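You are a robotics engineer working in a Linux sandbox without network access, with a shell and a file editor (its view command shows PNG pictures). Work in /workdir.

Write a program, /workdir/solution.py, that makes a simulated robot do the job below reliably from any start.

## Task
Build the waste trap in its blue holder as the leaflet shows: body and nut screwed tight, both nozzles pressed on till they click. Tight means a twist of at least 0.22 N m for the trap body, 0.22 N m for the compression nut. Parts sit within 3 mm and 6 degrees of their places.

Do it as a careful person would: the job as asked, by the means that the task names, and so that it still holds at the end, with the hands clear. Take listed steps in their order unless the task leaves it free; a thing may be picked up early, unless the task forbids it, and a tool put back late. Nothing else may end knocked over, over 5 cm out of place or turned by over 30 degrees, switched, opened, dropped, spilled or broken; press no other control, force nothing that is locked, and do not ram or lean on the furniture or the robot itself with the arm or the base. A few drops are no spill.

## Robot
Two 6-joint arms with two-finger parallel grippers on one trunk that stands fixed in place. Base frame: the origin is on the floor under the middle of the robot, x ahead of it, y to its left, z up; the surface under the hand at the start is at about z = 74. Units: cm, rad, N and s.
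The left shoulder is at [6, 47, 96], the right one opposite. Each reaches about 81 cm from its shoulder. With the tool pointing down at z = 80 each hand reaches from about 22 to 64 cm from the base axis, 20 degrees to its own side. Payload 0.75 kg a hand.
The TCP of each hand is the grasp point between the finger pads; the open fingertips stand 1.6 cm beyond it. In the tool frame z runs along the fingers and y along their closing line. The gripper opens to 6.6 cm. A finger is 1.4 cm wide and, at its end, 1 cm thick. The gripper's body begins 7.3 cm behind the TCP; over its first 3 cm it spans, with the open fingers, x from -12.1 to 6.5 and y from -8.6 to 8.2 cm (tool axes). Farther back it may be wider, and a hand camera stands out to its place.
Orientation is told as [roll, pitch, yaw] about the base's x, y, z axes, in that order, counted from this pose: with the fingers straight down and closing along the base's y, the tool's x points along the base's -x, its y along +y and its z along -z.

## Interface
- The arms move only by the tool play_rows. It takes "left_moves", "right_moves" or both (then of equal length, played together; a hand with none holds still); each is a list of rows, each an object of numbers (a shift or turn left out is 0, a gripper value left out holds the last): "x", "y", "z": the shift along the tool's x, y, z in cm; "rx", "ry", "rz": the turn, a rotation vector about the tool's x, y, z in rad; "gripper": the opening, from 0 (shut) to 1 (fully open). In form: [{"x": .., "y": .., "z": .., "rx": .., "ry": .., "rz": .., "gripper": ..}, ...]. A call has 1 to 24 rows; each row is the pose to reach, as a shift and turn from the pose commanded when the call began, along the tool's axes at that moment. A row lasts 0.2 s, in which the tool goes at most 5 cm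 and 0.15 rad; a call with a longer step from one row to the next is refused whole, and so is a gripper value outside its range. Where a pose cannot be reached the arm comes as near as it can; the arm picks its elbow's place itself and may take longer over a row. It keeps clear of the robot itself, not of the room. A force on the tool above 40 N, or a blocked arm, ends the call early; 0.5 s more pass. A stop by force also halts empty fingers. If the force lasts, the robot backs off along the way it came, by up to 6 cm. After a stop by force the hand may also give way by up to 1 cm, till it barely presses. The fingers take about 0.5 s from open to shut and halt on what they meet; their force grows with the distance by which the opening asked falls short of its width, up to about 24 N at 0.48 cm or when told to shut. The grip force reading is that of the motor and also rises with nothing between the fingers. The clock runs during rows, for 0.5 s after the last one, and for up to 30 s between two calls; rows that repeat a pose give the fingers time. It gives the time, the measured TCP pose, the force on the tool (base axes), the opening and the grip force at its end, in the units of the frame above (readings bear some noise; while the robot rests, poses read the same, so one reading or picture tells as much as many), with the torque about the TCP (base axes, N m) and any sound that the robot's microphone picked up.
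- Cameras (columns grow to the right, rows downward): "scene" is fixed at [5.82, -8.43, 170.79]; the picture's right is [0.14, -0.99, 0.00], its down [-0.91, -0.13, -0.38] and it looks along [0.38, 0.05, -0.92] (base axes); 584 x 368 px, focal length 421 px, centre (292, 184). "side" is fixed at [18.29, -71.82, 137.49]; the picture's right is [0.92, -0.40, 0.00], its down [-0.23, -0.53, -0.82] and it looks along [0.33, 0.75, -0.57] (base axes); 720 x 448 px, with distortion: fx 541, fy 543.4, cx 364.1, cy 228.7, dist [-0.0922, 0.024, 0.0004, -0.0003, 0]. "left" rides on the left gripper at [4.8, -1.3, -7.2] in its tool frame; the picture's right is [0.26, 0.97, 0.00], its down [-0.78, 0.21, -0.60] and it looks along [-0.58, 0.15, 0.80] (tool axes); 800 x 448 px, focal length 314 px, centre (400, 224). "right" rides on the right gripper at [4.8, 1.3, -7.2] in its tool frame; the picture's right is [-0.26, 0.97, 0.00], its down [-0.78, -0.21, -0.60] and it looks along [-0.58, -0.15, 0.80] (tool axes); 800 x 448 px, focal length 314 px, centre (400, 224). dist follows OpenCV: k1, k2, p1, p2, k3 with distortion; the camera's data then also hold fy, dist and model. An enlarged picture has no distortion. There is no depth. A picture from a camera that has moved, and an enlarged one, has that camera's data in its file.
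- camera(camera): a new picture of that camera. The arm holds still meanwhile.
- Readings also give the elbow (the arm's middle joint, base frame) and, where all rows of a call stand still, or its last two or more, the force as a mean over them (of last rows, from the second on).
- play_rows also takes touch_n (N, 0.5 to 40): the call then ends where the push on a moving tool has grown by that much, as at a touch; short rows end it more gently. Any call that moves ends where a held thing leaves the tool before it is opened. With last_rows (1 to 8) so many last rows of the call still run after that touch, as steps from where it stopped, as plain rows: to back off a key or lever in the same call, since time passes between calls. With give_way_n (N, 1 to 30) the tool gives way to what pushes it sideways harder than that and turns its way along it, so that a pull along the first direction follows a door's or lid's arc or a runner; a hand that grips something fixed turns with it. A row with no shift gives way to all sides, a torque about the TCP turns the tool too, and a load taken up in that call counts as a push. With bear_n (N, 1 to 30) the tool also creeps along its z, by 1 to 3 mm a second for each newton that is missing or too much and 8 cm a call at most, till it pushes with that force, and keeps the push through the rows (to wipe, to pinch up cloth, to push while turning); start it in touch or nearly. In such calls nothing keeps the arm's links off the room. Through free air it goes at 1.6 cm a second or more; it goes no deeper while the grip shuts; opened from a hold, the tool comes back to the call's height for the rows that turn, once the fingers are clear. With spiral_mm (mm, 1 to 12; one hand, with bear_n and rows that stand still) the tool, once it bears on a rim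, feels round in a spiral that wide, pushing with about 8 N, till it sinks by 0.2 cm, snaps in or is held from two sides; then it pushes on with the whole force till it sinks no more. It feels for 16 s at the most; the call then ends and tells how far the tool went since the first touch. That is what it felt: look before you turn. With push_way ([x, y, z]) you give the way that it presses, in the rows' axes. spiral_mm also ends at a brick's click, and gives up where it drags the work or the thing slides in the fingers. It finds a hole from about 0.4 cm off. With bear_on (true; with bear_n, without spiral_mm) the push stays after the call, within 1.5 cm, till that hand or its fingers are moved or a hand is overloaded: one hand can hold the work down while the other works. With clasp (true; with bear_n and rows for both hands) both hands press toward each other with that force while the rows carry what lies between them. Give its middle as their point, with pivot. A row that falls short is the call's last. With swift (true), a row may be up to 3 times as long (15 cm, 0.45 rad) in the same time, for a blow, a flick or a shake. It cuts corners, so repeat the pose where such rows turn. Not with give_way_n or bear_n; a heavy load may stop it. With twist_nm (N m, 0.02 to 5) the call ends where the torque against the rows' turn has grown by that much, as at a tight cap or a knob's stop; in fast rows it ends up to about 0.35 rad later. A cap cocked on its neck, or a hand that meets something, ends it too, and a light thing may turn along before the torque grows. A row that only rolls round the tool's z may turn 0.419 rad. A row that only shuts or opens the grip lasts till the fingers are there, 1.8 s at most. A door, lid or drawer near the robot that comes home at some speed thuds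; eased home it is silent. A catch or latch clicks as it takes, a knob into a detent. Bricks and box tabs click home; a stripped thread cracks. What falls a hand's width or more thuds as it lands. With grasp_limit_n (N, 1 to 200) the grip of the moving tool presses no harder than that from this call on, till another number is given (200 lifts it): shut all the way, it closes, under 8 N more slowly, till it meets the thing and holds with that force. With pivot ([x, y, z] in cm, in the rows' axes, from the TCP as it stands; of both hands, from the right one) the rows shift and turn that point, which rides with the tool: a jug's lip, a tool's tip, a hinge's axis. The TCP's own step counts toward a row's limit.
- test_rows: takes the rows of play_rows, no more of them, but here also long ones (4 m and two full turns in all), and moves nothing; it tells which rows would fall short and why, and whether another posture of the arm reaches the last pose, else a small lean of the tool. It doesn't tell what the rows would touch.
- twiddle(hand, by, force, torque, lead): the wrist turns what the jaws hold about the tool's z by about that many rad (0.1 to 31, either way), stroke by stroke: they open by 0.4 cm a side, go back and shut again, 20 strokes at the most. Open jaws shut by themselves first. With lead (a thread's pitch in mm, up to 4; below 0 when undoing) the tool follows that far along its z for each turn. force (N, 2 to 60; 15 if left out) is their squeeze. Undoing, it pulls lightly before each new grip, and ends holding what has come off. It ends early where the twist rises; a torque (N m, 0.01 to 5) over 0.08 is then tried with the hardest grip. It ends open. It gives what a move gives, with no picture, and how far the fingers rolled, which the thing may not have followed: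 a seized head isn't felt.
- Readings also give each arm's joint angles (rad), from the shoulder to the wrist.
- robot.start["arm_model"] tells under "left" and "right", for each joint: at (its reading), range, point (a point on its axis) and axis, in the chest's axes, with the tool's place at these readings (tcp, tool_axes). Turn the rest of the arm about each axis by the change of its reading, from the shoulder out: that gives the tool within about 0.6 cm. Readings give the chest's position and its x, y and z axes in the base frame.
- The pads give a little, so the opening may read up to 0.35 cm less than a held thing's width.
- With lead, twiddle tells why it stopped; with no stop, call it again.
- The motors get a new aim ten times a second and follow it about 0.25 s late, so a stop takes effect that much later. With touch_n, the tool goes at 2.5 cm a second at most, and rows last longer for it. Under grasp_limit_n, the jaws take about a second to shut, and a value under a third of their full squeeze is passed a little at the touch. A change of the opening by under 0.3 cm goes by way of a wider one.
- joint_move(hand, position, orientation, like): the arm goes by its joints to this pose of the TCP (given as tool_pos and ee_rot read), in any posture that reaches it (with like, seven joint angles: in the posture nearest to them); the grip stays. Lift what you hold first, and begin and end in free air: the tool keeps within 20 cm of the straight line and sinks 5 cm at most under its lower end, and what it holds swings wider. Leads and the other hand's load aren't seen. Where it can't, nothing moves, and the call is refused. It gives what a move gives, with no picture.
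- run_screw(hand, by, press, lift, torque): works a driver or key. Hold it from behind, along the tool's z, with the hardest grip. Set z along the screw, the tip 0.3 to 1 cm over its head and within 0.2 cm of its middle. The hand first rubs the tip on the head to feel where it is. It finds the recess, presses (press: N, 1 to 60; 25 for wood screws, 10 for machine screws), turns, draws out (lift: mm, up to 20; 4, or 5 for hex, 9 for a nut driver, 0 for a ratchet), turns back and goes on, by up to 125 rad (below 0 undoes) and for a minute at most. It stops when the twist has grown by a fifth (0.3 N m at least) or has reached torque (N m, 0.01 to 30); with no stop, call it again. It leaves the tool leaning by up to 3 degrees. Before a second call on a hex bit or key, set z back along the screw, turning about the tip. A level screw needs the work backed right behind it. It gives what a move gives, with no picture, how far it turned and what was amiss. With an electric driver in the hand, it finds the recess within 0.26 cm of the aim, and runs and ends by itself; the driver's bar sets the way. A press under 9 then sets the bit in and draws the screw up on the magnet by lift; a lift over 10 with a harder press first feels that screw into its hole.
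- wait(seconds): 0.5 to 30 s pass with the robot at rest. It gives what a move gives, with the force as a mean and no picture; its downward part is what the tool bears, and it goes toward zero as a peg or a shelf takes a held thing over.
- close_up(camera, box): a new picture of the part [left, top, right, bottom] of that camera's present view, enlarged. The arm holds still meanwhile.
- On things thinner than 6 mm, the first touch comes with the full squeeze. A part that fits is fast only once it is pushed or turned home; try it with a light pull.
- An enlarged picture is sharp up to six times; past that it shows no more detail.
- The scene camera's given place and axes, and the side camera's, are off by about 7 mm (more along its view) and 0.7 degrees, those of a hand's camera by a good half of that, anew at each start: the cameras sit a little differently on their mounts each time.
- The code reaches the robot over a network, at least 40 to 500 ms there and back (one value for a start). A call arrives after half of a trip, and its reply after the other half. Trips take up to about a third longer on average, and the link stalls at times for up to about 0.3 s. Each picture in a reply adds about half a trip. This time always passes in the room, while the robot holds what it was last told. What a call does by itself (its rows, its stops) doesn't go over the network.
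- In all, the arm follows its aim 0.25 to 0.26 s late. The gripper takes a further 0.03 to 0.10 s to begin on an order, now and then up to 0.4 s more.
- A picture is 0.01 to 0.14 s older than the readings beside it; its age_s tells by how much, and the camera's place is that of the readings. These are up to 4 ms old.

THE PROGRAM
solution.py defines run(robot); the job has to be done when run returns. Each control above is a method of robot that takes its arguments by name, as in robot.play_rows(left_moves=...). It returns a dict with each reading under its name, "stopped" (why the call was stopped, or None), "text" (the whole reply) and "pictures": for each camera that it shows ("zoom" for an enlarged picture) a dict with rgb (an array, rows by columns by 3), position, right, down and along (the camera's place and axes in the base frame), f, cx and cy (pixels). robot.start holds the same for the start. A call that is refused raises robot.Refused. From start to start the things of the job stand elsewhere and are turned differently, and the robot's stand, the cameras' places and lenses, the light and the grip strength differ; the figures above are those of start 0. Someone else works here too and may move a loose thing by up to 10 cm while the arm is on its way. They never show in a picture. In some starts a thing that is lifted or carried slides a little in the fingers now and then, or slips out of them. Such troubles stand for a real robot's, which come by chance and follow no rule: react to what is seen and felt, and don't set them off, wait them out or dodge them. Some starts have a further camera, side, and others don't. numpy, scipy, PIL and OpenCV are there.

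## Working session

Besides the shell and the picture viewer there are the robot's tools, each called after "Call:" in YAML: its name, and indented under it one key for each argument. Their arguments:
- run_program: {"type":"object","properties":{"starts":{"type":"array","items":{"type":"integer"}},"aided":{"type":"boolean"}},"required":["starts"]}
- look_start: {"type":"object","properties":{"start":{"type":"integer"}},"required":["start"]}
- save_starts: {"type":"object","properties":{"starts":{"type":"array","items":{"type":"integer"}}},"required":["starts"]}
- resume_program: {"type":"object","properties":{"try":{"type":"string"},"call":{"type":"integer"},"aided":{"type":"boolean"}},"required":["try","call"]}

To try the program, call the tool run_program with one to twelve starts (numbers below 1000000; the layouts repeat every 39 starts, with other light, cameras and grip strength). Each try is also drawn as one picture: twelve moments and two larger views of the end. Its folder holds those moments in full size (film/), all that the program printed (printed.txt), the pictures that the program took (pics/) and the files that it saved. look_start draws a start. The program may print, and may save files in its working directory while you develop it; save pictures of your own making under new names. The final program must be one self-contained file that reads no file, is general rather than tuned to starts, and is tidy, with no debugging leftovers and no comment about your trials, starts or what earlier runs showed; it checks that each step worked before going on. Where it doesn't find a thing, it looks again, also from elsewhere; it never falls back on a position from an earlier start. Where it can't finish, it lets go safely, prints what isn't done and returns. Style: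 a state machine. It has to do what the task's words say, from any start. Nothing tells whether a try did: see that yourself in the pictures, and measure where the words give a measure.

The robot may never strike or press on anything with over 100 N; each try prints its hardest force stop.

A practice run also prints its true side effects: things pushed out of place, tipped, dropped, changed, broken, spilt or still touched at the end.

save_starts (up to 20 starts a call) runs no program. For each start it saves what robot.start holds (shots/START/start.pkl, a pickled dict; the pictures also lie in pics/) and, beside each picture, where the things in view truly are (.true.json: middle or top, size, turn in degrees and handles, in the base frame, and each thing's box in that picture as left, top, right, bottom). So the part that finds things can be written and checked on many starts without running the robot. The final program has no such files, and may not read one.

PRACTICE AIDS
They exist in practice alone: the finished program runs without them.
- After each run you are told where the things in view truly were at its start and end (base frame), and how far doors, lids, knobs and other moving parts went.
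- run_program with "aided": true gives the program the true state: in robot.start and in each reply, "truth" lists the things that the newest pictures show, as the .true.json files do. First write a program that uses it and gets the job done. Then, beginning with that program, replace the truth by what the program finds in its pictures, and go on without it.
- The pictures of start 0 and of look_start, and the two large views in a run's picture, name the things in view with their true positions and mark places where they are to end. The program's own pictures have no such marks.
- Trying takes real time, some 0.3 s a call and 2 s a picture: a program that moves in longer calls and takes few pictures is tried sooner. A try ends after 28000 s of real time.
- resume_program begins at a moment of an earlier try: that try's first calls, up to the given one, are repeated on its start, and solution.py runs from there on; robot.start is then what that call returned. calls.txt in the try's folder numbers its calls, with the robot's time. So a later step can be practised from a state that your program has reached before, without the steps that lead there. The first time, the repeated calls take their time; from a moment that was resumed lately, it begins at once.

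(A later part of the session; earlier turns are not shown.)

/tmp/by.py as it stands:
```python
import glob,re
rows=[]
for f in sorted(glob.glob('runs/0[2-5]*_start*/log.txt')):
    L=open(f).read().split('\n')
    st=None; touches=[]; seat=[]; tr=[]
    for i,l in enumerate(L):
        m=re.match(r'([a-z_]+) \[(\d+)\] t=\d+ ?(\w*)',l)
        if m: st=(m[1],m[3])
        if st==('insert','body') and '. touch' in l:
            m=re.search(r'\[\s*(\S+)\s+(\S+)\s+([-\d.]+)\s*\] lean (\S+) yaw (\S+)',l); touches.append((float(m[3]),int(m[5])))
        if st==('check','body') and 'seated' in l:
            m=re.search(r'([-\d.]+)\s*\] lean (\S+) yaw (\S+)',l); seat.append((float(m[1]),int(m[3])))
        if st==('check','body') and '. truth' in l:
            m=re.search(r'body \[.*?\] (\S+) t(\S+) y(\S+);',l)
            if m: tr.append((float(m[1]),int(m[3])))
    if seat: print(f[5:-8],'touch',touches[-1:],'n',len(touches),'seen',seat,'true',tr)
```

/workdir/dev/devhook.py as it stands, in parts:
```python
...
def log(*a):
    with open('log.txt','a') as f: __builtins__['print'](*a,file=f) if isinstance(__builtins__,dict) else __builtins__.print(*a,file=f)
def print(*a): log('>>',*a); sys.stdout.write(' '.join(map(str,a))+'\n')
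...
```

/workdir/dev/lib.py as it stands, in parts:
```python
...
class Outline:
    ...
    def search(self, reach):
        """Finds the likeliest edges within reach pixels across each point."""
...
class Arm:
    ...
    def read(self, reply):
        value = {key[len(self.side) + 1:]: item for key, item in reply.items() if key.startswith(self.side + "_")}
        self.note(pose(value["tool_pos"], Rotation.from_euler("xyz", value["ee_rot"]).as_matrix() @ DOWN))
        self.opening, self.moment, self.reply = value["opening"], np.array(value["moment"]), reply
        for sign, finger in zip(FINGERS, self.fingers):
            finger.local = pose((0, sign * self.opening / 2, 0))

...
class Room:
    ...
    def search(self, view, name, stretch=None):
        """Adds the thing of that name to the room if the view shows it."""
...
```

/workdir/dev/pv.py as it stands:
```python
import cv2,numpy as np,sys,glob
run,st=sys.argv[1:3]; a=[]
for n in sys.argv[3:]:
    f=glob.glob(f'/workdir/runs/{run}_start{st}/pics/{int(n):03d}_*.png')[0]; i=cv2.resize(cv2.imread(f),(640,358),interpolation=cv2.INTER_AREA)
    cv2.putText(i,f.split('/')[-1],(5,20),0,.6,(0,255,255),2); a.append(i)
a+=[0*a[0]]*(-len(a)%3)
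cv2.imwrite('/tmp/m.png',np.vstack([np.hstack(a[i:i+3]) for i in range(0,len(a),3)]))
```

Call:
run_program:
  starts: [395,396,398,399,402,403,404,405]
  aided: true

```text
start 395: the program ran to its end; ended at 535 s after 226 calls; force stops 0; side effects: none; picture: runs/053_start395/film.png
truly, at the start (base frame, cm): trap bottom middle [37.9, 14.0, 76.8], turned -82.0 degrees; crumb catcher middle [45.0, 4.1, 76.5], turned 100.0 degrees; large seal middle [52.8, 13.4, 75.8], turned -90.0 degrees; cone washer middle [59.8, -7.7, 74.4], turned -97.0 degrees; inlet pipe middle [52.8, -14.1, 80.5], turned -90.0 degrees; check valve middle [44.7, -6.5, 75.4], turned -83.0 degrees; check valve middle [30.9, -22.3, 75.4], turned 28.0 degrees; inlet washer middle [41.7, -17.5, 74.6], turned -83.0 degrees; trap body middle [45.2, 25.4, 77.9], turned -129.0 degrees; compression nut middle [33.0, -15.4, 75.1], turned 43.0 degrees; hose nozzle middle [54.2, -25.2, 76.2], turned 160.0 degrees; hose nozzle middle [27.7, -4.5, 76.2], turned 23.0 degrees; cloth rail middle [34.9, -37.7, 74.7], turned -90.0 degrees; caddy frame middle [50.5, -41.0, 77.0], turned -93.0 degrees; white jet middle [28.7, 34.4, 74.6], turned -90.0 degrees; parts board middle [52.8, -1.6, 75.5], turned -90.0 degrees
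truly, at the end (base frame, cm): trap bottom middle [36.5, 1.0, 78.0], turned -92.0 degrees; crumb catcher middle [36.4, 1.1, 79.8], turned 86.0 degrees; large seal middle [36.5, 1.0, 79.5], turned -106.0 degrees; cone washer middle [59.8, -7.7, 74.4], turned -97.0 degrees; inlet pipe middle [52.8, -14.1, 80.5], turned -90.0 degrees; check valve middle [44.7, -6.5, 75.4], turned -83.0 degrees; check valve middle [30.9, -22.3, 75.4], turned 28.0 degrees; inlet washer middle [41.7, -17.5, 74.6], turned -83.0 degrees; trap body middle [36.4, -0.5, 83.6], turned -94.0 degrees; compression nut middle [33.0, -15.4, 75.1], turned 43.0 degrees; hose nozzle middle [54.2, -25.2, 76.2], turned 160.0 degrees; hose nozzle middle [29.6, 16.7, 76.2], turned 142.0 degrees; orange jet middle [28.7, 43.8, 74.8], turned -90.0 degrees; orange jet middle [28.7, 48.5, 74.8], turned -90.0 degrees; white jet middle [28.7, 39.1, 74.6], turned -90.0 degrees; drain valve middle [35.0, 47.0, 75.1], turned -90.0 degrees
Setback: the body isn't home yet
Not done: cone, nut, pipe, valve, valve, nozzle, nozzle, washer

start 396: the program ran to its end; ended at 518 s after 218 calls; force stops 0; side effects: none; picture: runs/053_start396/film.png
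truly, at the start (base frame, cm): trap bottom middle [33.0, -7.6, 76.8], turned -95.0 degrees; crumb catcher middle [55.5, 31.4, 76.5], turned 87.0 degrees; large seal middle [59.2, 23.3, 75.8], turned -93.0 degrees; cone washer middle [63.3, 15.8, 75.0], turned -104.0 degrees; inlet pipe middle [60.6, -1.9, 80.5], turned -146.0 degrees; check valve middle [39.1, -6.1, 75.4], turned -152.0 degrees; check valve middle [56.5, -16.3, 75.4], turned -9.0 degrees; inlet washer middle [45.7, 18.4, 74.6], turned -102.0 degrees; trap body middle [35.9, 19.8, 77.9], turned 22.0 degrees; compression nut middle [47.8, -9.2, 75.1], turned -149.0 degrees; hose nozzle middle [40.5, -17.1, 76.2], turned -161.0 degrees; hose nozzle middle [31.5, 7.3, 76.2], turned 176.0 degrees; cloth rail middle [39.9, -32.7, 74.7], turned -90.0 degrees; caddy frame middle [55.5, -36.0, 77.0], turned -93.0 degrees; white jet middle [33.7, 39.4, 74.6], turned -90.0 degrees; hub nut middle [40.0, 40.0, 74.9], turned -90.0 degrees
truly, at the end (base frame, cm): trap bottom middle [41.5, 6.0, 78.0], turned -92.0 degrees; crumb catcher middle [41.5, 6.0, 79.8], turned 59.0 degrees; large seal middle [41.5, 6.0, 79.5], turned -155.0 degrees; cone washer middle [63.3, 15.9, 75.0], turned -104.0 degrees; inlet pipe middle [60.6, -1.9, 80.5], turned -146.0 degrees; check valve middle [39.1, -6.1, 75.4], turned -152.0 degrees; check valve middle [56.5, -16.3, 75.4], turned -9.0 degrees; inlet washer middle [48.6, 21.9, 74.6], turned -103.0 degrees; trap body middle [41.4, 4.5, 83.6], turned -95.0 degrees; compression nut middle [47.8, -9.2, 75.1], turned -149.0 degrees; hose nozzle middle [40.5, -17.1, 76.2], turned -161.0 degrees; hose nozzle middle [31.5, 7.3, 76.2], turned 176.0 degrees; orange jet middle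 [33.7, 48.8, 74.8], turned -90.0 degrees; orange jet middle [33.7, 53.5, 74.8], turned -90.0 degrees; pump cover middle [40.0, 46.3, 74.8], turned -90.0 degrees; hub nut middle [40.0, 40.0, 74.9], turned -90.0 degrees
Setback: the body isn't home yet
Not done: cone, nut, pipe, valve, valve, nozzle, nozzle, washer

start 398: the program ran to its end; ended at 561 s after 239 calls; force stops 0; side effects: none; picture: runs/053_start398/film.png
truly, at the start (base frame, cm): trap bottom middle [48.0, 10.8, 76.8], turned -110.0 degrees; crumb catcher middle [33.2, 23.4, 76.5], turned 121.0 degrees; large seal middle [59.1, 10.0, 75.8], turned -91.0 degrees; cone washer middle [49.5, 2.5, 74.4], turned -41.0 degrees; inlet pipe middle [58.5, -10.2, 80.5], turned -106.0 degrees; check valve middle [34.2, -15.3, 75.4], turned 84.0 degrees; check valve middle [33.7, -0.8, 75.4], turned -140.0 degrees; inlet washer middle [46.0, -16.5, 74.6], turned 78.0 degrees; trap body middle [43.9, 21.2, 77.9], turned -113.0 degrees; compression nut middle [35.1, 7.3, 75.1], turned -92.0 degrees; hose nozzle middle [31.7, -10.2, 76.2], turned -103.0 degrees; hose nozzle middle [45.0, -29.4, 76.2], turned 143.0 degrees; bearing washer middle [48.0, 30.8, 75.7], turned -90.0 degrees; hub nut middle [40.0, 30.0, 74.9], turned -90.0 degrees; pump cover middle [40.0, 36.3, 74.8], turned -90.0 degrees; white jet middle [33.7, 29.4, 74.6], turned -90.0 degrees
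truly, at the end (base frame, cm): trap bottom middle [41.5, -4.0, 78.0], turned -150.0 degrees; crumb catcher middle [41.5, -4.0, 79.8], turned 119.0 degrees; large seal middle [41.5, -4.0, 79.5], turned -120.0 degrees; cone washer middle [49.5, 2.5, 74.4], turned -41.0 degrees; inlet pipe middle [58.5, -10.2, 80.5], turned -106.0 degrees; check valve middle [34.2, -15.3, 75.4], turned 84.0 degrees; check valve middle [33.7, -0.8, 75.4], turned -140.0 degrees; inlet washer middle [36.6, -21.9, 74.6], turned 48.0 degrees; trap body middle [41.5, -5.6, 83.6], turned -91.0 degrees; compression nut middle [35.1, 7.3, 75.1], turned -92.0 degrees; hose nozzle middle [31.7, -10.2, 76.2], turned -103.0 degrees; hose nozzle middle [45.0, -29.4, 76.2], turned 143.0 degrees; orange jet middle [33.7, 38.8, 74.8], turned -90.0 degrees; white jet middle [33.7, 34.1, 74.6], turned -90.0 degrees; drain valve middle [40.0, 42.0, 75.1], turned -90.0 degrees; pump cover middle [40.0, 36.3, 74.8], turned -90.0 degrees
Setback: the body isn't home yet
Not done: cone, nut, pipe, valve, valve, nozzle, nozzle, washer

start 399: the program ran to its end; ended at 600 s after 245 calls; force stops 0; side effects: none; picture: runs/053_start399/film.png
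truly, at the start (base frame, cm): trap bottom middle [36.2, 21.3, 76.8], turned -161.0 degrees; crumb catcher middle [49.0, 34.2, 76.5], turned 162.0 degrees; large seal middle [56.7, 21.6, 75.8], turned -87.0 degrees; cone washer middle [42.5, -6.3, 74.4], turned 16.0 degrees; inlet pipe middle [55.1, -11.0, 80.5], turned -161.0 degrees; check valve middle [33.3, -11.9, 75.4], turned 131.0 degrees; check valve middle [38.5, -13.4, 75.4], turned -99.0 degrees; inlet washer middle [52.9, 4.2, 75.0], turned -33.0 degrees; trap body middle [45.8, 23.9, 77.9], turned -72.0 degrees; compression nut middle [32.3, 9.3, 75.1], turned 178.0 degrees; hose nozzle middle [65.4, 15.2, 76.2], turned -171.0 degrees; hose nozzle middle [33.9, -3.8, 76.2], turned 112.0 degrees; cloth rail middle [39.9, -32.7, 74.7], turned -90.0 degrees; white jet middle [33.7, 39.4, 74.6], turned -90.0 degrees
truly, at the end (base frame, cm): trap bottom middle [41.5, 6.0, 78.0], turned -152.0 degrees; crumb catcher middle [41.5, 6.0, 79.8], turned 128.0 degrees; large seal middle [41.5, 5.9, 79.5], turned -105.0 degrees; cone washer middle [34.5, 21.7, 74.4], turned 75.0 degrees; inlet pipe middle [55.1, -11.0, 80.5], turned -161.0 degrees; check valve middle [33.3, -11.9, 75.4], turned 131.0 degrees; check valve middle [38.5, -13.4, 75.4], turned -99.0 degrees; inlet washer middle [52.9, 4.2, 75.0], turned -33.0 degrees; trap body middle [41.4, 4.5, 83.6], turned -94.0 degrees; compression nut middle [32.3, 9.3, 75.1], turned 178.0 degrees; hose nozzle middle [65.4, 15.2, 76.2], turned -171.0 degrees; hose nozzle middle [33.9, -3.8, 76.2], turned 112.0 degrees; white jet middle [33.7, 44.1, 74.6], turned -90.0 degrees; orange jet middle [33.7, 48.8, 74.8], turned -90.0 degrees; white jet middle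 [33.7, 39.4, 74.6], turned -90.0 degrees; orange jet middle [33.7, 53.5, 74.8], turned -90.0 degrees
Setback: the body isn't home yet
Setback: the body doesn't go in
Not done: cone, nut, pipe, valve, valve, nozzle, nozzle, washer

start 402: the program ran to its end; ended at 382 s after 164 calls; force stops 0; side effects: none; picture: runs/053_start402/film.png
truly, at the start (base frame, cm): trap bottom middle [41.5, 20.8, 76.8], turned -30.0 degrees; crumb catcher middle [35.5, 31.0, 76.5], turned 42.0 degrees; large seal middle [60.3, 23.4, 75.8], turned -91.0 degrees; cone washer middle [64.6, 9.4, 75.0], turned -117.0 degrees; inlet pipe middle [60.7, -15.2, 79.7], turned -5.0 degrees; check valve middle [30.7, 4.2, 75.4], turned -130.0 degrees; check valve middle [47.3, -10.2, 75.4], turned 144.0 degrees; inlet washer middle [63.2, -4.9, 75.4], turned 168.0 degrees; trap body middle [51.3, 13.4, 77.9], turned -88.0 degrees; compression nut middle [33.0, -5.3, 75.1], turned -108.0 degrees; hose nozzle middle [51.9, 1.7, 76.2], turned -43.0 degrees; hose nozzle middle [33.3, -12.4, 76.2], turned -155.0 degrees; white jet middle [33.7, 39.4, 74.6], turned -90.0 degrees; hub nut middle [40.0, 40.0, 74.9], turned -90.0 degrees; white jet middle [33.7, 44.1, 74.6], turned -90.0 degrees; bearing washer middle [48.0, 40.8, 75.7], turned -90.0 degrees
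truly, at the end (base frame, cm): trap bottom middle [41.5, 6.0, 78.0], turned -32.0 degrees; crumb catcher middle [41.5, 6.0, 79.8], turned 26.0 degrees; large seal middle [41.6, 6.1, 79.5], turned -123.0 degrees; cone washer middle [64.6, 9.4, 75.0], turned -117.0 degrees; inlet pipe middle [60.7, -15.2, 79.7], turned -5.0 degrees; check valve middle [30.7, 4.2, 75.4], turned -130.0 degrees; check valve middle [47.3, -10.2, 75.4], turned 144.0 degrees; inlet washer middle [63.2, -4.9, 75.4], turned 168.0 degrees; trap body middle [41.4, 4.5, 83.6], turned -94.0 degrees; compression nut middle [33.0, -5.3, 75.1], turned -108.0 degrees; hose nozzle middle [51.9, 1.7, 76.2], turned -43.0 degrees; hose nozzle middle [33.3, -12.4, 76.2], turned -155.0 degrees; white jet middle [33.7, 44.1, 74.6], turned -90.0 degrees; orange jet middle [33.7, 48.8, 74.8], turned -90.0 degrees; white jet middle [33.7, 39.4, 74.6], turned -90.0 degrees; orange jet middle [33.7, 53.5, 74.8], turned -90.0 degrees
Not done: cone, nut, pipe, valve, valve, nozzle, nozzle, washer

start 403: the program ran to its end; ended at 450 s after 193 calls; force stops 0; side effects: none; picture: runs/053_start403/film.png
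truly, at the start (base frame, cm): trap bottom middle [44.9, 37.8, 76.8], turned -85.0 degrees; crumb catcher middle [32.3, 23.9, 76.5], turned 101.0 degrees; large seal middle [53.5, 26.0, 75.8], turned -90.0 degrees; cone washer middle [59.7, 15.4, 74.4], turned 74.0 degrees; inlet pipe middle [50.0, -5.7, 80.5], turned -80.0 degrees; check valve middle [43.4, -6.9, 75.4], turned -103.0 degrees; check valve middle [29.3, -8.0, 75.4], turned -145.0 degrees; inlet washer middle [42.3, 23.0, 74.6], turned 124.0 degrees; trap body middle [32.6, 36.5, 77.9], turned 72.0 degrees; compression nut middle [28.7, -0.1, 75.1], turned -145.0 degrees; hose nozzle middle [41.3, 0.4, 76.2], turned 104.0 degrees; hose nozzle middle [37.0, -5.3, 76.2], turned -75.0 degrees; hub nut middle [35.0, 45.0, 74.9], turned -90.0 degrees; white jet middle [28.7, 44.4, 74.6], turned -90.0 degrees; bearing washer middle [43.0, 45.8, 75.7], turned -90.0 degrees; white jet middle [28.7, 49.1, 74.6], turned -90.0 degrees
truly, at the end (base frame, cm): trap bottom middle [36.5, 11.0, 78.0], turned -92.0 degrees; crumb catcher middle [36.5, 11.0, 79.8], turned 99.0 degrees; large seal middle [36.4, 11.0, 79.5], turned -127.0 degrees; cone washer middle [59.7, 15.4, 74.4], turned 74.0 degrees; inlet pipe middle [50.0, -5.7, 80.5], turned -80.0 degrees; check valve middle [43.4, -6.9, 75.4], turned -103.0 degrees; check valve middle [29.3, -8.0, 75.4], turned -145.0 degrees; inlet washer middle [41.4, 29.1, 74.6], turned 123.0 degrees; trap body middle [36.3, 9.5, 83.6], turned -97.0 degrees; compression nut middle [28.7, -0.1, 75.1], turned -145.0 degrees; hose nozzle middle [41.3, 0.4, 76.2], turned 104.0 degrees; hose nozzle middle [37.0, -5.3, 76.2], turned -75.0 degrees; white jet middle [28.7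, 49.1, 74.6], turned -90.0 degrees; orange jet middle [28.7, 53.8, 74.8], turned -90.0 degrees; hub nut middle [35.0, 45.0, 74.9], turned -90.0 degrees; drip dish middle [33.5, -50.5, 75.8], turned -90.0 degrees
Not done: cone, nut, pipe, valve, valve, nozzle, nozzle, washer

start 404: the program ran to its end; ended at 491 s after 213 calls; force stops 0; side effects: none; picture: runs/053_start404/film.png
truly, at the start (base frame, cm): trap bottom middle [51.1, -5.0, 76.8], turned -46.0 degrees; crumb catcher middle [61.5, 42.4, 76.5], turned 79.0 degrees; large seal middle [63.3, 23.7, 75.8], turned -90.0 degrees; cone washer middle [65.6, -11.0, 75.0], turned 36.0 degrees; inlet pipe middle [57.1, 3.5, 79.7], turned 6.0 degrees; check valve middle [36.6, 17.0, 75.4], turned 41.0 degrees; check valve middle [37.7, 13.2, 75.4], turned 122.0 degrees; inlet washer middle [41.9, 28.2, 74.6], turned -160.0 degrees; trap body middle [52.4, 35.9, 77.9], turned 104.0 degrees; compression nut middle [40.4, -11.9, 75.1], turned -79.0 degrees; hose nozzle middle [55.3, -15.7, 76.2], turned 14.0 degrees; hose nozzle middle [37.0, 3.1, 76.2], turned 145.0 degrees; cloth rail middle [44.9, -27.7, 74.7], turned -90.0 degrees; white jet middle [38.7, 44.4, 74.6], turned -90.0 degrees; parts board middle [63.3, 8.7, 75.5], turned -90.0 degrees; hub nut middle [45.0, 45.0, 74.9], turned -90.0 degrees
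truly, at the end (base frame, cm): trap bottom middle [46.5, 11.0, 78.0], turned -151.0 degrees; crumb catcher middle [46.6, 11.0, 79.8], turned 34.0 degrees; large seal middle [46.5, 11.0, 79.5], turned -122.0 degrees; cone washer middle [65.6, -11.0, 75.0], turned 36.0 degrees; inlet pipe middle [57.1, 3.5, 79.7], turned 6.0 degrees; check valve middle [36.6, 17.0, 75.4], turned 41.0 degrees; check valve middle [37.7, 13.2, 75.4], turned 122.0 degrees; inlet washer middle [41.9, 28.2, 74.6], turned -160.0 degrees; trap body middle [46.5, 9.4, 83.6], turned -91.0 degrees; compression nut middle [40.4, -11.9, 75.1], turned -79.0 degrees; hose nozzle middle [55.3, -15.7, 76.2], turned 14.0 degrees; hose nozzle middle [37.0, 3.1, 76.2], turned 145.0 degrees; white jet middle [38.7, 44.4, 74.6], turned -90.0 degrees; white jet middle [38.7, 49.1, 74.6], turned -90.0 degrees; orange jet middle [38.7, 53.8, 74.8], turned -90.0 degrees; orange jet middle [38.7, 58.5, 74.8], turned -90.0 degrees
Setback: the body isn't home yet
Not done: cone, nut, pipe, valve, valve, nozzle, nozzle, washer

start 405: the program ran to its end; ended at 528 s after 214 calls; force stops 0; side effects: none; picture: runs/053_start405/film.png
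truly, at the start (base frame, cm): trap bottom middle [30.9, 14.1, 76.8], turned 128.0 degrees; crumb catcher middle [27.4, -2.4, 76.5], turned -18.0 degrees; large seal middle [53.5, 16.0, 75.8], turned -90.0 degrees; cone washer middle [52.7, 27.9, 74.4], turned 125.0 degrees; inlet pipe middle [42.0, -14.7, 75.9], turned -72.0 degrees; check valve middle [57.3, -20.7, 75.4], turned 59.0 degrees; check valve middle [46.0, -17.6, 75.4], turned -162.0 degrees; inlet washer middle [44.9, 5.7, 74.6], turned 59.0 degrees; trap body middle [42.1, 18.9, 77.9], turned -79.0 degrees; compression nut middle [28.7, -12.1, 75.1], turned -96.0 degrees; hose nozzle middle [34.2, -11.9, 76.2], turned -107.0 degrees; hose nozzle middle [45.6, -22.6, 76.2], turned 134.0 degrees; hub nut middle [35.0, 35.0, 74.9], turned -90.0 degrees; bearing washer middle [43.0, 35.8, 75.7], turned -90.0 degrees; white jet middle [28.7, 34.4, 74.6], turned -90.0 degrees; parts board middle [53.5, 1.0, 75.5], turned -90.0 degrees
truly, at the end (base frame, cm): trap bottom middle [36.5, 1.0, 78.0], turned 148.0 degrees; crumb catcher middle [36.6, 1.0, 79.8], turned -2.0 degrees; large seal middle [36.6, 1.0, 79.5], turned -125.0 degrees; cone washer middle [52.7, 27.9, 74.4], turned 125.0 degrees; inlet pipe middle [42.0, -14.7, 75.9], turned -72.0 degrees; check valve middle [57.3, -20.7, 75.4], turned 59.0 degrees; check valve middle [46.0, -17.6, 75.4], turned -162.0 degrees; inlet washer middle [29.6, 16.9, 74.6], turned 44.0 degrees; trap body middle [36.4, -0.5, 83.6], turned -93.0 degrees; compression nut middle [28.7, -12.1, 75.1], turned -96.0 degrees; hose nozzle middle [34.2, -11.9, 76.2], turned -107.0 degrees; hose nozzle middle [45.6, -22.6, 76.2], turned 134.0 degrees; orange jet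 middle [28.7, 43.8, 74.8], turned -90.0 degrees; orange jet middle [28.7, 48.5, 74.8], turned -90.0 degrees; white jet middle [28.7, 39.1, 74.6], turned -90.0 degrees; drain valve middle [35.0, 47.0, 75.1], turned -90.0 degrees
Setback: the body isn't home yet
Not done: cone, nut, pipe, valve, valve, nozzle, nozzle, washer
```

```bash
cd /workdir; python3 /tmp/by.py | grep ^053; for s in 395 396 398 399 402 403 404 405; do echo == $s; grep -h ">> TWIST\|>> twisted" runs/053_start$s/log.txt; done; awk '/TWIST/{p=1} p' runs/053_start395/log.txt | grep -v "look\|pin " | cut -c1-200 | head -70
```

```text
053_start395 touch [(5.27, 100)] n 14 seen [(5.3, 92), (5.26, 100), (4.49, -94)] true [(80.5, 91), (80.5, 99), (79.7, -94)]
053_start396 touch [(5.29, 99)] n 8 seen [(5.28, 89), (5.35, 99), (4.52, -95)] true [(80.5, 89), (80.5, 99), (79.7, -95)]
053_start398 touch [(5.21, 99)] n 14 seen [(5.33, 111), (5.3, 98), (4.55, -92)] true [(80.5, 111), (80.5, 98), (79.7, -91)]
053_start399 touch [(5.25, 100)] n 15 seen [(5.32, 109), (5.28, 99), (4.5, -94)] true [(80.5, 108), (80.5, 99), (79.7, -94)]
053_start402 touch [(5.28, 100)] n 6 seen [(5.3, 101), (4.51, -95)] true [(80.5, 100), (79.7, -94)]
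053_start403 touch [(5.25, 100)] n 7 seen [(5.28, 101), (4.51, -97)] true [(80.5, 101), (79.7, -97)]
053_start404 touch [(5.26, 99)] n 9 seen [(5.24, 88), (5.28, 98), (4.46, -91)] true [(80.5, 89), (80.5, 99), (79.7, -91)]
053_start405 touch [(5.29, 99)] n 7 seen [(5.31, 110), (5.28, 99), (4.5, -93)] true [(80.5, 109), (80.5, 99), (79.7, -93)]
== 395
>> TWIST D
>> twisted [0.06 0.2  5.34] lean 0.9 yaw 99 F [-12.  16.   9.] op 4.39
== 396
>> TWIST A
== 398
>> TWIST B
== 399
>> TWIST B
== 402
>> TWIST D
>> twisted [-0.02 -0.3   5.28] lean 0.6 yaw 100 F [-3.  3.  8.] op 4.32
== 403
>> TWIST D
>> twisted [ 0.07 -0.2   5.25] lean 0.6 yaw 100 F [ 0. -3.  9.] op 4.29
== 404
>> TWIST D
>> twisted [-0.01 -0.19  5.2 ] lean 0.2 yaw 99 F [-6.  4.  5.] op 4.31
== 405
>> TWIST B
>> TWIST D
hover [129] t=295 body
  . felt +1.64 [0.13 0.12]
  . felt +1.01 [ 0.18 -0.08]
  . after [0.01 0.07 6.98] lean 0.4 yaw 100 F [-4.  6.  1.] op 4.32
insert [135] t=314 body
  . touch [ 0.02 -0.01  6.28] lean 0.3 yaw 99 F [-1.  0.  2.] op 4.32
  . touch [ 0.05 -0.06  5.86] lean 0.1 yaw 99 F [  8. -12.   1.] op 4.32
  . touch [ 0.02 -0.04  5.66] lean 0.2 yaw 100 F [ 11. -17.   5.] op 4.32
  . touch [ 0.02 -0.04  5.66] lean 0.2 yaw 100 F [-3.  5. 11.] op 4.32
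  . touch [ 0.13 -0.21  5.64] lean 0.6 yaw 100 F [-8. 12. 10.] op 4.32
  . touch [-0.21 -0.03  5.31] lean 0.3 yaw 100 F [  7. -11.  13.] op 4.32
  . touch [-0.2  -0.03  5.3 ] lean 0.2 yaw 100 F [-9. 10. 10.] op 4.32
  . touch [-0.13 -0.    5.29] lean 0.3 yaw 100 F [-9. 14.  9.] op 4.32
  . touch [0.06 0.2  5.34] lean 0.9 yaw 99 F [-12.  16.   9.] op 4.39
>> twisted [0.06 0.2  5.34] lean 0.9 yaw 99 F [-12.  16.   9.] op 4.39
release [144] t=337 body
  . opened 5.17 of 5.20 grip 0.2 F [-9. 15.  4.] dt 2.0
check [148] t=342 body
>> Setback: the body isn't home yet
  seated False body [-0.    0.03  5.3 ] lean 0.4 yaw 92 (seat 4.5)
  . truth bottom [-0.3 -0. ] 75.2 t0 y-89; catcher [-0.4 -0. ] 77.3 t0 y89; seal [-0.3 -0. ] 79.2 t0 y-103; body [-0.3  1.5] 80.5 t0 y91;
choose [149] t=342 body
  plan left score -0.08 pitch 0 detour False from [36.79  2.57 84.4 ] lean 0 body to [36.83  1.01 80.47] lean 0 cpu 0.9
fetch [149] t=342 body
  . grip 4.3 of 4.4 [-0.02  0.02  6.66]
  . touch [ 0.07 -0.07  5.67] lean 0.3 yaw 108 F [-6. 10.  0.] op 4.3
hover [161] t=373 body
  . felt +1.91 [-0.    0.09]
  . felt +1.32 [-0.01 -0.07]
  . after [-0.01 -0.07  6.92] lean 0.2 yaw 100 F [ 4. -7.  0.] op 4.3
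insert [165] t=383 body
  . touch [-0.01 -0.03  6.59] lean 0.1 yaw 100 F [-0. -0.  2.] op 4.3
  . touch [-0.04  0.    6.28] lean 0.2 yaw 100 F [ 1. -2.  4.] op 4.3
  . touch [ 0.03 -0.03  5.9 ] lean 0.2 yaw 100 F [ 1. -3.  3.] op 4.3
  . touch [-0.01  0.01  5.6 ] lean 0.2 yaw 100 F [ 2. -4.  3.] op 4.3
  . touch [-0.01 -0.06  5.27] lean 0.1 yaw 100 F [ 2. -5.  3.] op 4.3
release [170] t=392 body
  . opened 5.18 of 5.20 grip 0.0 F [ 2. -2.  2.] dt 2.1
check [174] t=398 body
  seated True body [-0.01 -0.04  5.26] lean 0.2 yaw 100 (seat 4.5)
  . truth bottom [-0.3 -0. ] 75.2 t0 y-89; catcher [-0.4  0.1] 77.3 t0 y89; seal [-0.3  0.1] 79.2 t0 y-103; body [-0.6  1.6] 80.5 t0 y99;
screw [175] t=398 body
  . grip 4.36 of 4.4 [ 0.04 -0.34  7.  ]
  . wind p0.0 t0.12 5.40 got 5.40 M 0.00 [0.42 0.01 0.02] q2 0.92 [0.25 0.14 4.92] lean 0.5 yaw 151 F [-2.  3.  8.] op 4.36
  . opened 5.17 of 5.20 grip 0.1 F [-5.  7.  2.] dt 2.1
  . grip 4.33 of 4.4 [-0.15 -0.28  6.88]
  . wind p0.0 t0.12 5.39 got 5.39 M 0.05 [0.24 0.36 0.08] q2 0.92 [0.14 0.15 4.71] lean 0.9 yaw -157 F [-1.  1.  8.] op 4.3
  . opened 5.21 of 5.20 grip 0.1 F [-3.  4.  3.] dt 2.1
  . grip 4.32 of 4.4 [-0.36 -0.01  6.85]
  . wind p0.0 t0.12 2.91 got 2.90 M 0.08 [0.27 0.51 0.11] q2 0.91 [-0.19  0.08  4.56] lean 0.4 yaw 38 F [ 4. -7. 12.] op 4.32
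  . wind p0.0 t0.12 0.80 got 0.79 M 0.05 [-0.02  0.26  0.06] q2 0.92 [-0.14  0.2   4.53] lean 0.4 yaw -8 F [-7. 10.  8.] op 4.32
  . wind p0.0 t0.12 0.80 got 0.79 M 0.08 [0.4  0.54 0.12] q2 0.91 [0.01 0.29 4.47] lean 0.5 yaw -53 F [ 4. -4. 11.] op 4.32
   ! [213] stopped in row 20 (left hand): the torque grew by the amount asked | 
  . wind p0.0 t0.12 0.80 got 0.64 M 0.04 [ 0.09  0.15 -0.03] q2 0.92 [0.17 0.21 4.44] lean 0.5 yaw -90 F [  8. -12.   4.] op 4.32
  tighten True by 0.060 M 0.40 [0.14 0.24 4.45] lean 0.3 yaw -93 F [-11.  14.   1.] op 4.32
release [219] t=516 body
  . opened 5.23 of 5.20 grip 0.0 F [-3.  4. -0.] dt 2.4
check [223] t=522 body
  seated True body [0.03 0.   4.49] lean 0.5 yaw -94 (seat 4.5)
  . truth bottom [-0.3 -0. ] 75.2 t0 y-92; catcher [-0.4  0.1] 77.3 t0 y86; seal [-0.3 -0. ] 79.2 t0 y-106; body [-0.4 -1.5] 79.7 t0 y-94;
finish [224] t=522 cone
>> Not done: cone, nut, pipe, valve, valve, nozzle, nozzle, washer
```

```bash
cd /workdir; for s in 399 403; do echo == $s; awk '/TWIST/{p=1} p' runs/053_start$s/log.txt | grep -v "look\|pin \|wind" | cut -c1-200 | head -60; done
```

```text
== 399
>> TWIST B
hover [122] t=287 body
  . felt +1.91 [ 0.02 -0.02]
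  . felt +1.68 [ 0.28 -0.19]
  . after [-0.16  0.09  6.74] lean 0.2 yaw 110 F [-4.  5. -0.] op 4.34
insert [130] t=310 body
  . touch [-0.08 -0.02  5.83] lean 0.3 yaw 110 F [ 2. -2.  3.] op 4.34
  . touch [-0.14 -0.17  5.58] lean 0.1 yaw 110 F [ 12. -16.   4.] op 4.29
  . touch [-0.05 -0.22  5.5 ] lean 0.4 yaw 110 F [ 3. -5. 13.] op 4.29
  . touch [0.19 0.04 5.26] lean 0.5 yaw 110 F [-11.  12.   6.] op 4.3
release [134] t=318 body
  . opened 5.2 of 5.20 grip 0.1 F [  8. -10.   2.] dt 2.7
check [138] t=324 body
>> Setback: the body isn't home yet
  seated False body [-0.   -0.01  5.32] lean 0.2 yaw 109 (seat 4.5)
  . truth bottom [ 0.1 -0.2] 75.2 t0 y-150; catcher [ 0.1 -0.2] 77.3 t0 y134; seal [ 0.1 -0.3] 79.2 t0 y-101; body [-0.3  1.2] 80.5 t0 y108;
choose [139] t=324 body
  plan left score -0.02 pitch 0 detour False from [40.88  7.52 84.4 ] lean 0 body to [41.39  6.06 80.46] lean 0 cpu 0.7
fetch [139] t=324 body
  . grip 4.38 of 4.4 [ 0.04 -0.02  6.64]
  . touch [0.01 0.06 5.41] lean 0.2 yaw 116 F [ 0. -0.  2.] op 4.38
hover [149] t=350 body
  . felt +1.98 [ 0.02 -0.06]
  . felt +1.17 [-0.08  0.03]
  . after [ 0.03 -0.03  6.89] lean 0.3 yaw 100 F [-10.  12.  -4.] op 4.38
insert [155] t=366 body
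  . touch [ 0.13 -0.14  6.85] lean 0.5 yaw 100 F [ 2. -3. 12.] op 4.38
  . touch [ 0.06 -0.21  6.83] lean 0.5 yaw 100 F [ 6. -7. 15.] op 4.38
  . touch [-0.08 -0.14  6.79] lean 0.3 yaw 100 F [-2.  2.  7.] op 4.38
  . touch [ 0.12 -0.09  6.76] lean 0.5 yaw 100 F [ 2. -4. 11.] op 4.38
  . touch [0.27 0.16 6.77] lean 0.4 yaw 100 F [-8.  9.  8.] op 4.36
stuck [160] t=381 body
  . felt +1.21 [0.49 0.01]
>> Setback: the body doesn't go in
  . after [0.32 0.07 8.22] lean 1.9 yaw 99 F [ 4. -5. -2.] op 4.36
recover [162] t=385 body
set_down [163] t=387 body
  . touch [ 0.92 23.93 -1.14] lean 0.4 yaw 105 F [ 1. -0.  8.] op 4.36
  . opened 5.17 of 5.20 grip 0.1 F [-2.  0.  0.] dt 2.2
choose [172] t=405 body
  plan left score -0.22 pitch 0 detour False from [41.81 31.55 77.91] lean 0 body to [41.5   6.06 80.46] lean 0 cpu 14.0
fetch [172] t=405 body
  . grip 4.37 of 4.4 [-0.05 -0.07  6.8 ]
hover [181] t=438 body
  . felt +1.68 [0.07 0.2 ]
  . felt +0.71 [-0.1  0.2]
  . after [-0.12 -0.11  6.42] lean 0.4 yaw 100 F [-5.  5. -3.] op 4.37
insert [188] t=457 body
  . touch [-0.03 -0.04  6.08] lean 0.1 yaw 99 F [ 2. -3.  8.] op 4.37
  . touch [ 0.02 -0.02  5.88] lean 0.2 yaw 99 F [ 1. -0.  8.] op 4.37
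  . touch [ 0.03 -0.03  5.78] lean 0.2 yaw 99 F [-6.  8.  7.] op 4.37
  . touch [ 0.32 -0.02  5.62] lean 0.6 yaw 100 F [-0.  2.  8.] op 4.37
  . touch [ 0.19 -0.    5.63] lean 0.4 yaw 100 F [-3.  6.  6.] op 4.37
  . touch [-0.05  0.07  5.25] lean 0.6 yaw 100 F [0. 2. 6.] op 4.37
release [194] t=469 body
  . opened 5.19 of 5.20 grip 0.1 F [ 6. -6.  2.] dt 2.2
check [198] t=475 body
  seated True body [-0.07  0.03  5.28] lean 0.3 yaw 99 (seat 4.5)
  . truth bottom [ 0.1 -0.2] 75.2 t0 y-148; catcher [ 0.  -0.2] 77.3 t0 y132; seal [ 0.1 -0.3] 79.2 t0 y-100; body [-0.1  1.3] 80.5 t0 y99;
screw [199] t=475 body
== 403
>> TWIST D
hover [124] t=268 body
  . felt +1.73 [0.17 0.58]
  . felt +0.93 [0.1  0.17]
  . after [-0.02 -0.06  6.54] lean 0.3 yaw 100 F [ 4. -4. -1.] op 4.29
insert [129] t=285 body
  . touch [0.04 0.19 5.84] lean 0.4 yaw 99 F [ 2. -2.  3.] op 4.29
  . touch [ 0.02 -0.04  5.61] lean 0.2 yaw 100 F [-4.  6.  7.] op 4.29
  . touch [ 0.11 -0.29  5.56] lean 0.5 yaw 99 F [ 3. -3. 12.] op 4.29
  . touch [-0.02 -0.22  5.25] lean 0.3 yaw 99 F [ 6. -8. 12.] op 4.29
  . touch [-0.08 -0.16  5.25] lean 0.2 yaw 100 F [-2.  2.  9.] op 4.29
  . touch [-0.07 -0.17  5.25] lean 0.2 yaw 99 F [-2.  0.  8.] op 4.29
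  . touch [ 0.07 -0.2   5.25] lean 0.6 yaw 100 F [ 0. -3.  9.] op 4.29
>> twisted [ 0.07 -0.2   5.25] lean 0.6 yaw 100 F [ 0. -3.  9.] op 4.29
release [136] t=302 body
  . opened 5.2 of 5.20 grip 0.0 F [-0.  1.  0.] dt 2.1
check [140] t=308 body
  seated True body [-0.02 -0.05  5.28] lean 0.4 yaw 101 (seat 4.5)
  . truth bottom [ 0.3 -0.1] 75.2 t0 y-90; catcher [0.3 0. ] 77.3 t0 y102; seal [0.3 0. ] 79.2 t0 y-123; body [-0.   1.4] 80.5 t0 y101;
screw [141] t=308 body
  . grip 4.35 of 4.4 [0.21 0.1  6.78]
  . opened 5.25 of 5.20 grip 0.0 F [-2.  3. -1.] dt 2.5
  . grip 4.35 of 4.4 [ 0.27 -0.13  6.94]
  . opened 5.14 of 5.20 grip 0.1 F [-4.  5. -1.] dt 2.6
  . grip 4.3 of 4.4 [ 0.05 -0.23  6.89]
   ! [179] stopped in row 14 (left hand): the torque grew by the amount asked | 
  tighten True by 0.077 M 0.41 [-0.04 -0.09  4.48] lean 0.8 yaw -99 F [ 3. -4.  2.] op 4.31
release [186] t=431 body
  . opened 5.19 of 5.20 grip 0.0 F [-5.  5. -1.] dt 2.1
check [190] t=438 body
  seated True body [0.05 0.01 4.51] lean 0.6 yaw -97 (seat 4.5)
  . truth bottom [ 0.3 -0.1] 75.2 t0 y-92; catcher [ 0.3 -0.1] 77.3 t0 y99; seal [ 0.2 -0.1] 79.2 t0 y-127; body [ 0.1 -1.6] 79.7 t0 y-97;
finish [191] t=438 cone
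>> Not done: cone, nut, pipe, valve, valve, nozzle, nozzle, washer
```

```bash
cd /workdir; cat > /tmp/by2.py <<'E'
import glob,re
for f in sorted(glob.glob('runs/04[4-9]_start*/log.txt')+glob.glob('runs/05*_start*/log.txt')):
    L=open(f).read().split('\n'); st=None; tr=[]; M=[]
    for l in L:
        m=re.match(r'([a-z_]+) \[(\d+)\] t=\d+ ?(\w*)',l)
        if m: st=(m[1],m[3])
        if st==('screw','body') and 'tighten' in l: M.append(' '.join(l.split()[1:6]))
        if st and st[0]=='check' and st[1] in('seal','body','nut','washer') and '. truth' in l:
            m=re.search(r'body \[.*?\] (\S+) t(\S+) y(\S+);',l); b=re.search(r'bottom \[.*?\] (\S+) t(\S+) y(\S+);',l)
            if b: tr.append((st[1][:2],(int(b[3])+90+30)%60-30,int(m[3]) if m else None))
    print(f[5:-8],tr,M)
E
python3 /tmp/by2.py | tr -d "'" | cut -c1-230
```

```text
044_start344 [(se, -1, None), (bo, -1, 99), (bo, -2, -88), (nu, 0, -86), (nu, -2, -90), (wa, 0, -87)] [False by 0.125 M 0.08, True by 0.037 M 0.48]
044_start345 [(se, 0, None), (bo, 0, 99), (bo, -2, -90), (nu, -2, -90), (nu, -2, -91), (wa, 0, -89)] [True by 0.029 M 0.42]
044_start346 [(se, 0, None), (bo, 0, 99), (bo, -1, -90), (nu, 0, -89), (nu, -2, -93), (wa, 0, -91)] [True by 0.045 M 0.40]
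044_start347 [(se, 0, None), (bo, 0, 99), (bo, -2, -91), (nu, -2, -90), (nu, -2, -92), (wa, -1, -91)] [True by 0.039 M 0.43]
044_start348 [(se, 0, None), (bo, 0, 99), (bo, -2, -90), (nu, 0, -88), (nu, -2, -91), (wa, -1, -90)] [True by 0.035 M 0.48]
044_start349 [(se, 0, None), (bo, 0, 99), (bo, -2, -92), (nu, -1, -91), (nu, -2, -94), (wa, -1, -93)] [True by 0.040 M 0.39]
044_start350 [(se, 0, None), (bo, 0, 99), (bo, 0, -88), (nu, 0, -89), (nu, -2, -93), (wa, 0, -90)] [True by 0.053 M 0.41]
044_start351 [(se, 0, None), (bo, 0, 99), (bo, -2, -90), (nu, 0, -88), (nu, -2, -92), (wa, 0, -90)] [True by 0.038 M 0.46]
044_start352 [(se, 0, None), (bo, 0, 99), (bo, -2, -90), (nu, -2, -90), (nu, -2, -92), (wa, 0, -90)] [True by 0.063 M 0.44]
044_start353 [(se, 0, None), (bo, 0, 99), (bo, -2, -91), (nu, 0, -89), (nu, -2, -92), (wa, 0, -90)] [True by 0.053 M 0.43]
044_start354 [(se, 0, None), (bo, 0, 99), (bo, -2, -90), (nu, -2, -89), (nu, -2, -92), (wa, 0, -90)] [True by 0.029 M 0.38]
044_start355 [(se, 0, None), (bo, 0, 99), (bo, -2, -90), (nu, 0, -88), (nu, -2, -92), (wa, 0, -90)] [True by 0.051 M 0.51]
046_start357 [(se, 0, None), (bo, 0, 99), (bo, -2, -90)] [True by 0.022 M 0.41]
046_start358 [(se, -1, None), (bo, 0, 99), (bo, -2, -89)] [True by 0.037 M 0.44]
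046_start360 [(se, 0, None), (bo, 0, 99), (bo, -2, -90)] [True by 0.019 M 0.40]
047_start368 [(se, 0, None), (bo, -1, 99), (bo, -2, -89), (nu, 0, -87), (nu, -2, -91), (wa, 0, -89), (wa, 0, -89)] [True by 0.030 M 0.39]
047_start369 [(se, 0, None), (bo, 0, 99), (bo, -2, -90), (nu, 0, -88), (nu, -2, -92), (wa, 0, -90), (wa, 0, -90)] [True by 0.058 M 0.41]
047_start370 [(se, 0, None), (bo, 0, 100), (bo, -1, -88), (nu, 0, -87), (nu, -2, -91), (wa, 0, -89), (wa, 0, -89)] [False by 0.128 M 0.04, True by 0.079 M 0.42]
047_start371 [(se, 0, None), (bo, 0, 99), (bo, -2, -89), (nu, -1, -89), (nu, -2, -92), (wa, 0, -90)] [True by 0.061 M 0.41]
047_start372 [(se, 0, None), (bo, 0, 99), (bo, -2, -90), (nu, 0, -88), (nu, -2, -91), (wa, 0, -89), (wa, 0, -89)] [True by 0.021 M 0.42]
047_start373 [] []
047_start374 [(se, -1, None), (bo, 0, 99), (bo, -2, -90), (nu, 0, -88), (nu, -2, -92), (wa, 0, -90), (wa, 0, -90)] [True by 0.047 M 0.42]
047_start375 [(se, 0, None), (bo, 0, 99), (bo, -2, -89), (nu, 0, -88), (nu, -2, -92), (wa, 0, -90), (wa, 1, -89)] [True by 0.044 M 0.40]
047_start376 [(se, 0, None), (bo, 0, 99), (bo, -2, -89), (nu, -1, -88), (nu, -2, -92), (wa, 0, -89)] [True by 0.041 M 0.39]
047_start377 [(se, -1, None), (bo, 0, 99), (bo, -1, -88), (nu, 0, -87), (nu, -2, -94), (wa, 0, -92), (wa, 0, -92)] [True by 0.083 M 0.39]
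047_start378 [(se, 0, None), (bo, 0, 99), (bo, -2, -90), (nu, 0, -88), (nu, -2, -92), (wa, 0, -90), (wa, 1, -89)] [True by 0.039 M 0.41]
047_start379 [(se, 1, None), (bo, 0, 100), (bo, -1, -88), (nu, 0, -87), (nu, -2, -91), (wa, 0, -89), (wa, 0, -89)] [True by 0.057 M 0.41]
049_start373 [(se, -1, None), (bo, 0, 99), (bo, 0, -88), (nu, 0, -88), (nu, -2, -91), (wa, 0, -89)] [True by 0.048 M 0.38]
049_start380 [(se, 1, None), (bo, -1, 99), (bo, -1, -89), (nu, -1, -89), (nu, -2, -91), (wa, 0, -90)] [True by 0.052 M 0.40]
049_start381 [(se, 0, None), (bo, 0, 99), (bo, -2, -90), (nu, 0, -88), (nu, -2, -95), (wa, 0, -93)] [True by 0.078 M 0.39]
049_start382 [(se, 0, None), (bo, 0, 99), (bo, 0, -88), (nu, 0, -88), (nu, -2, -91), (wa, 0, -90)] [False by 0.133 M 0.10, True by 0.030 M 0.45]
051_start385 [(se, 0, None), (bo, 0, 99), (bo, -2, -90), (nu, 0, -89), (nu, -2, -92), (wa, 0, -90)] [True by 0.096 M 0.42]
051_start393 [(se, 0, None), (bo, -1, 100), (bo, -2, -88), (nu, -1, -87), (nu, -2, -91), (wa, 0, -89)] [True by 0.022 M 0.43]
053_start395 [(se, -2, None), (bo, 1, 91), (bo, 1, 99), (bo, -2, -94)] [True by 0.060 M 0.40]
053_start396 [(se, 1, None), (bo, 0, 89), (bo, 2, 99), (bo, -2, -95)] [True by 0.040 M 0.44]
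053_start398 [(se, 1, None), (bo, 0, 111), (bo, 1, 98), (bo, 0, -91)] [False by 0.124 M 0.08, True by 0.019 M 0.47]
053_start399 [(se, 0, None), (bo, 0, 108), (bo, 2, 99), (bo, -2, -94)] [True by 0.040 M 0.47]
053_start402 [(se, 0, None), (bo, 0, 100), (bo, -2, -94)] [True by 0.023 M 0.42]
053_start403 [(se, 1, None), (bo, 0, 101), (bo, -2, -97)] [True by 0.077 M 0.41]
053_start404 [(se, 0, None), (bo, 2, 89), (bo, 0, 99), (bo, -1, -91)] [False by 0.127 M 0.12, True by 0.015 M 0.39]
053_start405 [(se, 0, None), (bo, 0, 109), (bo, 0, 99), (bo, -2, -93)] [True by 0.026 M 0.38]
```

```bash
cd /workdir; ls runs/052_start398/pics/*.png | xargs -n1 basename | tr '\n' ' ' | sed 's/\.png//g'; echo; echo;  ls runs/052_start401/pics/*.png | xargs -n1 basename | tr '\n' ' '| sed 's/\.png//g'; echo; grep -h "grip .* of 4.29" runs/04[7-9]*/log.txt runs/05*/log.txt | sort | awk '{print $3}' | tr '\n' ' '
```

```text
000_left 000_right 000_scene 000_side 004_scene 005_zoom 006_zoom 007_zoom 008_zoom 009_zoom 010_zoom 014_left 015_right 020_left 023_left 025_left 032_left 035_left 037_left 061_left 064_left 066_left 072_left 076_left 078_left 095_left 097_left 100_left 107_left 109_left 112_left 126_left 131_right 133_right 139_right 141_right 149_right 153_left 155_left 162_left 165_left 168_left 181_left 186_right 206_right 223_right 242_right 247_left 249_left 263_scene 264_zoom 265_zoom 266_zoom 267_zoom 268_zoom 269_zoom 272_left 274_left 283_left 286_left 288_left 299_left 303_right 305_right 310_right 312_right 314_right 326_right 330_right 344_right 357_right 384_right 387_right 389_right 395_right 397_right 400_right 415_right 417_right 419_right 424_right 428_right 430_right 443_right 447_left 449_left 454_left 457_left 459_left 475_left 480_right 482_right 489_right 492_right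 494_right 511_right 514_right 516_right 521_right 524_right 526_right 542_right 544_right 546_right 555_right 557_right 559_right 563_right 567_right 569_right 579_right 

000_left 000_right 000_scene 000_side 004_scene 005_zoom 006_zoom 007_zoom 008_zoom 012_left 013_right 018_left 021_left 023_left 029_left 034_left 037_left 055_left 058_left 060_left 066_left 069_left 071_left 092_left 095_left 097_left 110_left 113_left 115_left 134_left 137_left 139_left 146_left 148_left 151_left 159_left 164_right 182_right 199_right 220_right 224_left 226_left 234_left 237_left 239_left 251_left 255_left 257_left 265_left 270_left 280_left 283_left 285_left 289_left 292_left 294_left 304_left 307_left 309_left 317_left 319_left 321_left 339_left 344_right 358_right 375_right 395_right 398_right 400_right 407_right 409_right 420_right 423_right 425_right 429_right 434_right 441_right 445_left 447_left 452_left 456_left 458_left 471_left 475_right 477_right 482_right 485_right 487_right 496_right 499_right 501_right 507_right 510_right 512_right 529_right 532_right 534_right 540_right 543_right 545_right 560_right 563_right 565_right 569_right 572_right 574_right 591_right 593_right 595_right 605_right 607_right 609_right 614_right 617_right 619_right 629_right 
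0.0 4.11 4.12 4.12 4.13 4.13 4.13 4.14 4.14 4.14 4.15 4.15 4.15 4.15 4.15 4.15 4.15 4.16 4.16 4.16 4.16 4.17 4.17 4.17 4.17 4.17 4.18 4.19 4.19 4.19 4.19 4.19 4.2 
```

```bash
cd /workdir; python3 dev/pv.py 052 398 247 249 263 272 274 283; cp /tmp/m.png /tmp/m1.png; python3 dev/pv.py 052 401 234 239 251 255 257 265; python3 -c "
import cv2,numpy as np
cv2.imwrite('/tmp/m.png',np.vstack([cv2.imread('/tmp/m1.png'),cv2.imread('/tmp/m.png')]))"; sed -n 205,232p runs/052_start398/calls.txt | tr '\n' ';'; grep -n '"cone"' -A3 dev/p4_shapes.py
```

```text
205 464.0 s play_rows;206 464.1 s camera;207 476.7 s play_rows;208 482.7 s play_rows;209 483.6 s play_rows;210 483.7 s camera;211 488.4 s play_rows;212 488.5 s camera;213 491.9 s play_rows;214 493.3 s play_rows;215 494.8 s play_rows;216 496.2 s play_rows;217 497.7 s play_rows;218 499.1 s play_rows;219 500.3 s play_rows;220 502.2 s play_rows;221 504.4 s play_rows;222 505.5 s play_rows;223 511.5 s play_rows;224 512.3 s play_rows;225 512.4 s camera;226 512.7 s close_up;227 512.9 s close_up;228 513.1 s close_up;229 513.4 s close_up;230 513.6 s close_up;231 513.8 s close_up;232 528.1 s play_rows;70:    "cone": Solid(turned(RED, (1.65, 0), (1.72, 0), (1.87, 0.45), (2.145, 0.45), (2.145, 0.9), (1.68, 0.9))),
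71-    "nut": Solid(turned(GREY, (2.3, 0), (2.64, 0), (2.64, 2.2), (1.78, 2.2), (1.64, 2.05), (1.64, 1.9),
72-                        (2.3, 1.9))),
73-    "pipe": pipe_shape(),
```

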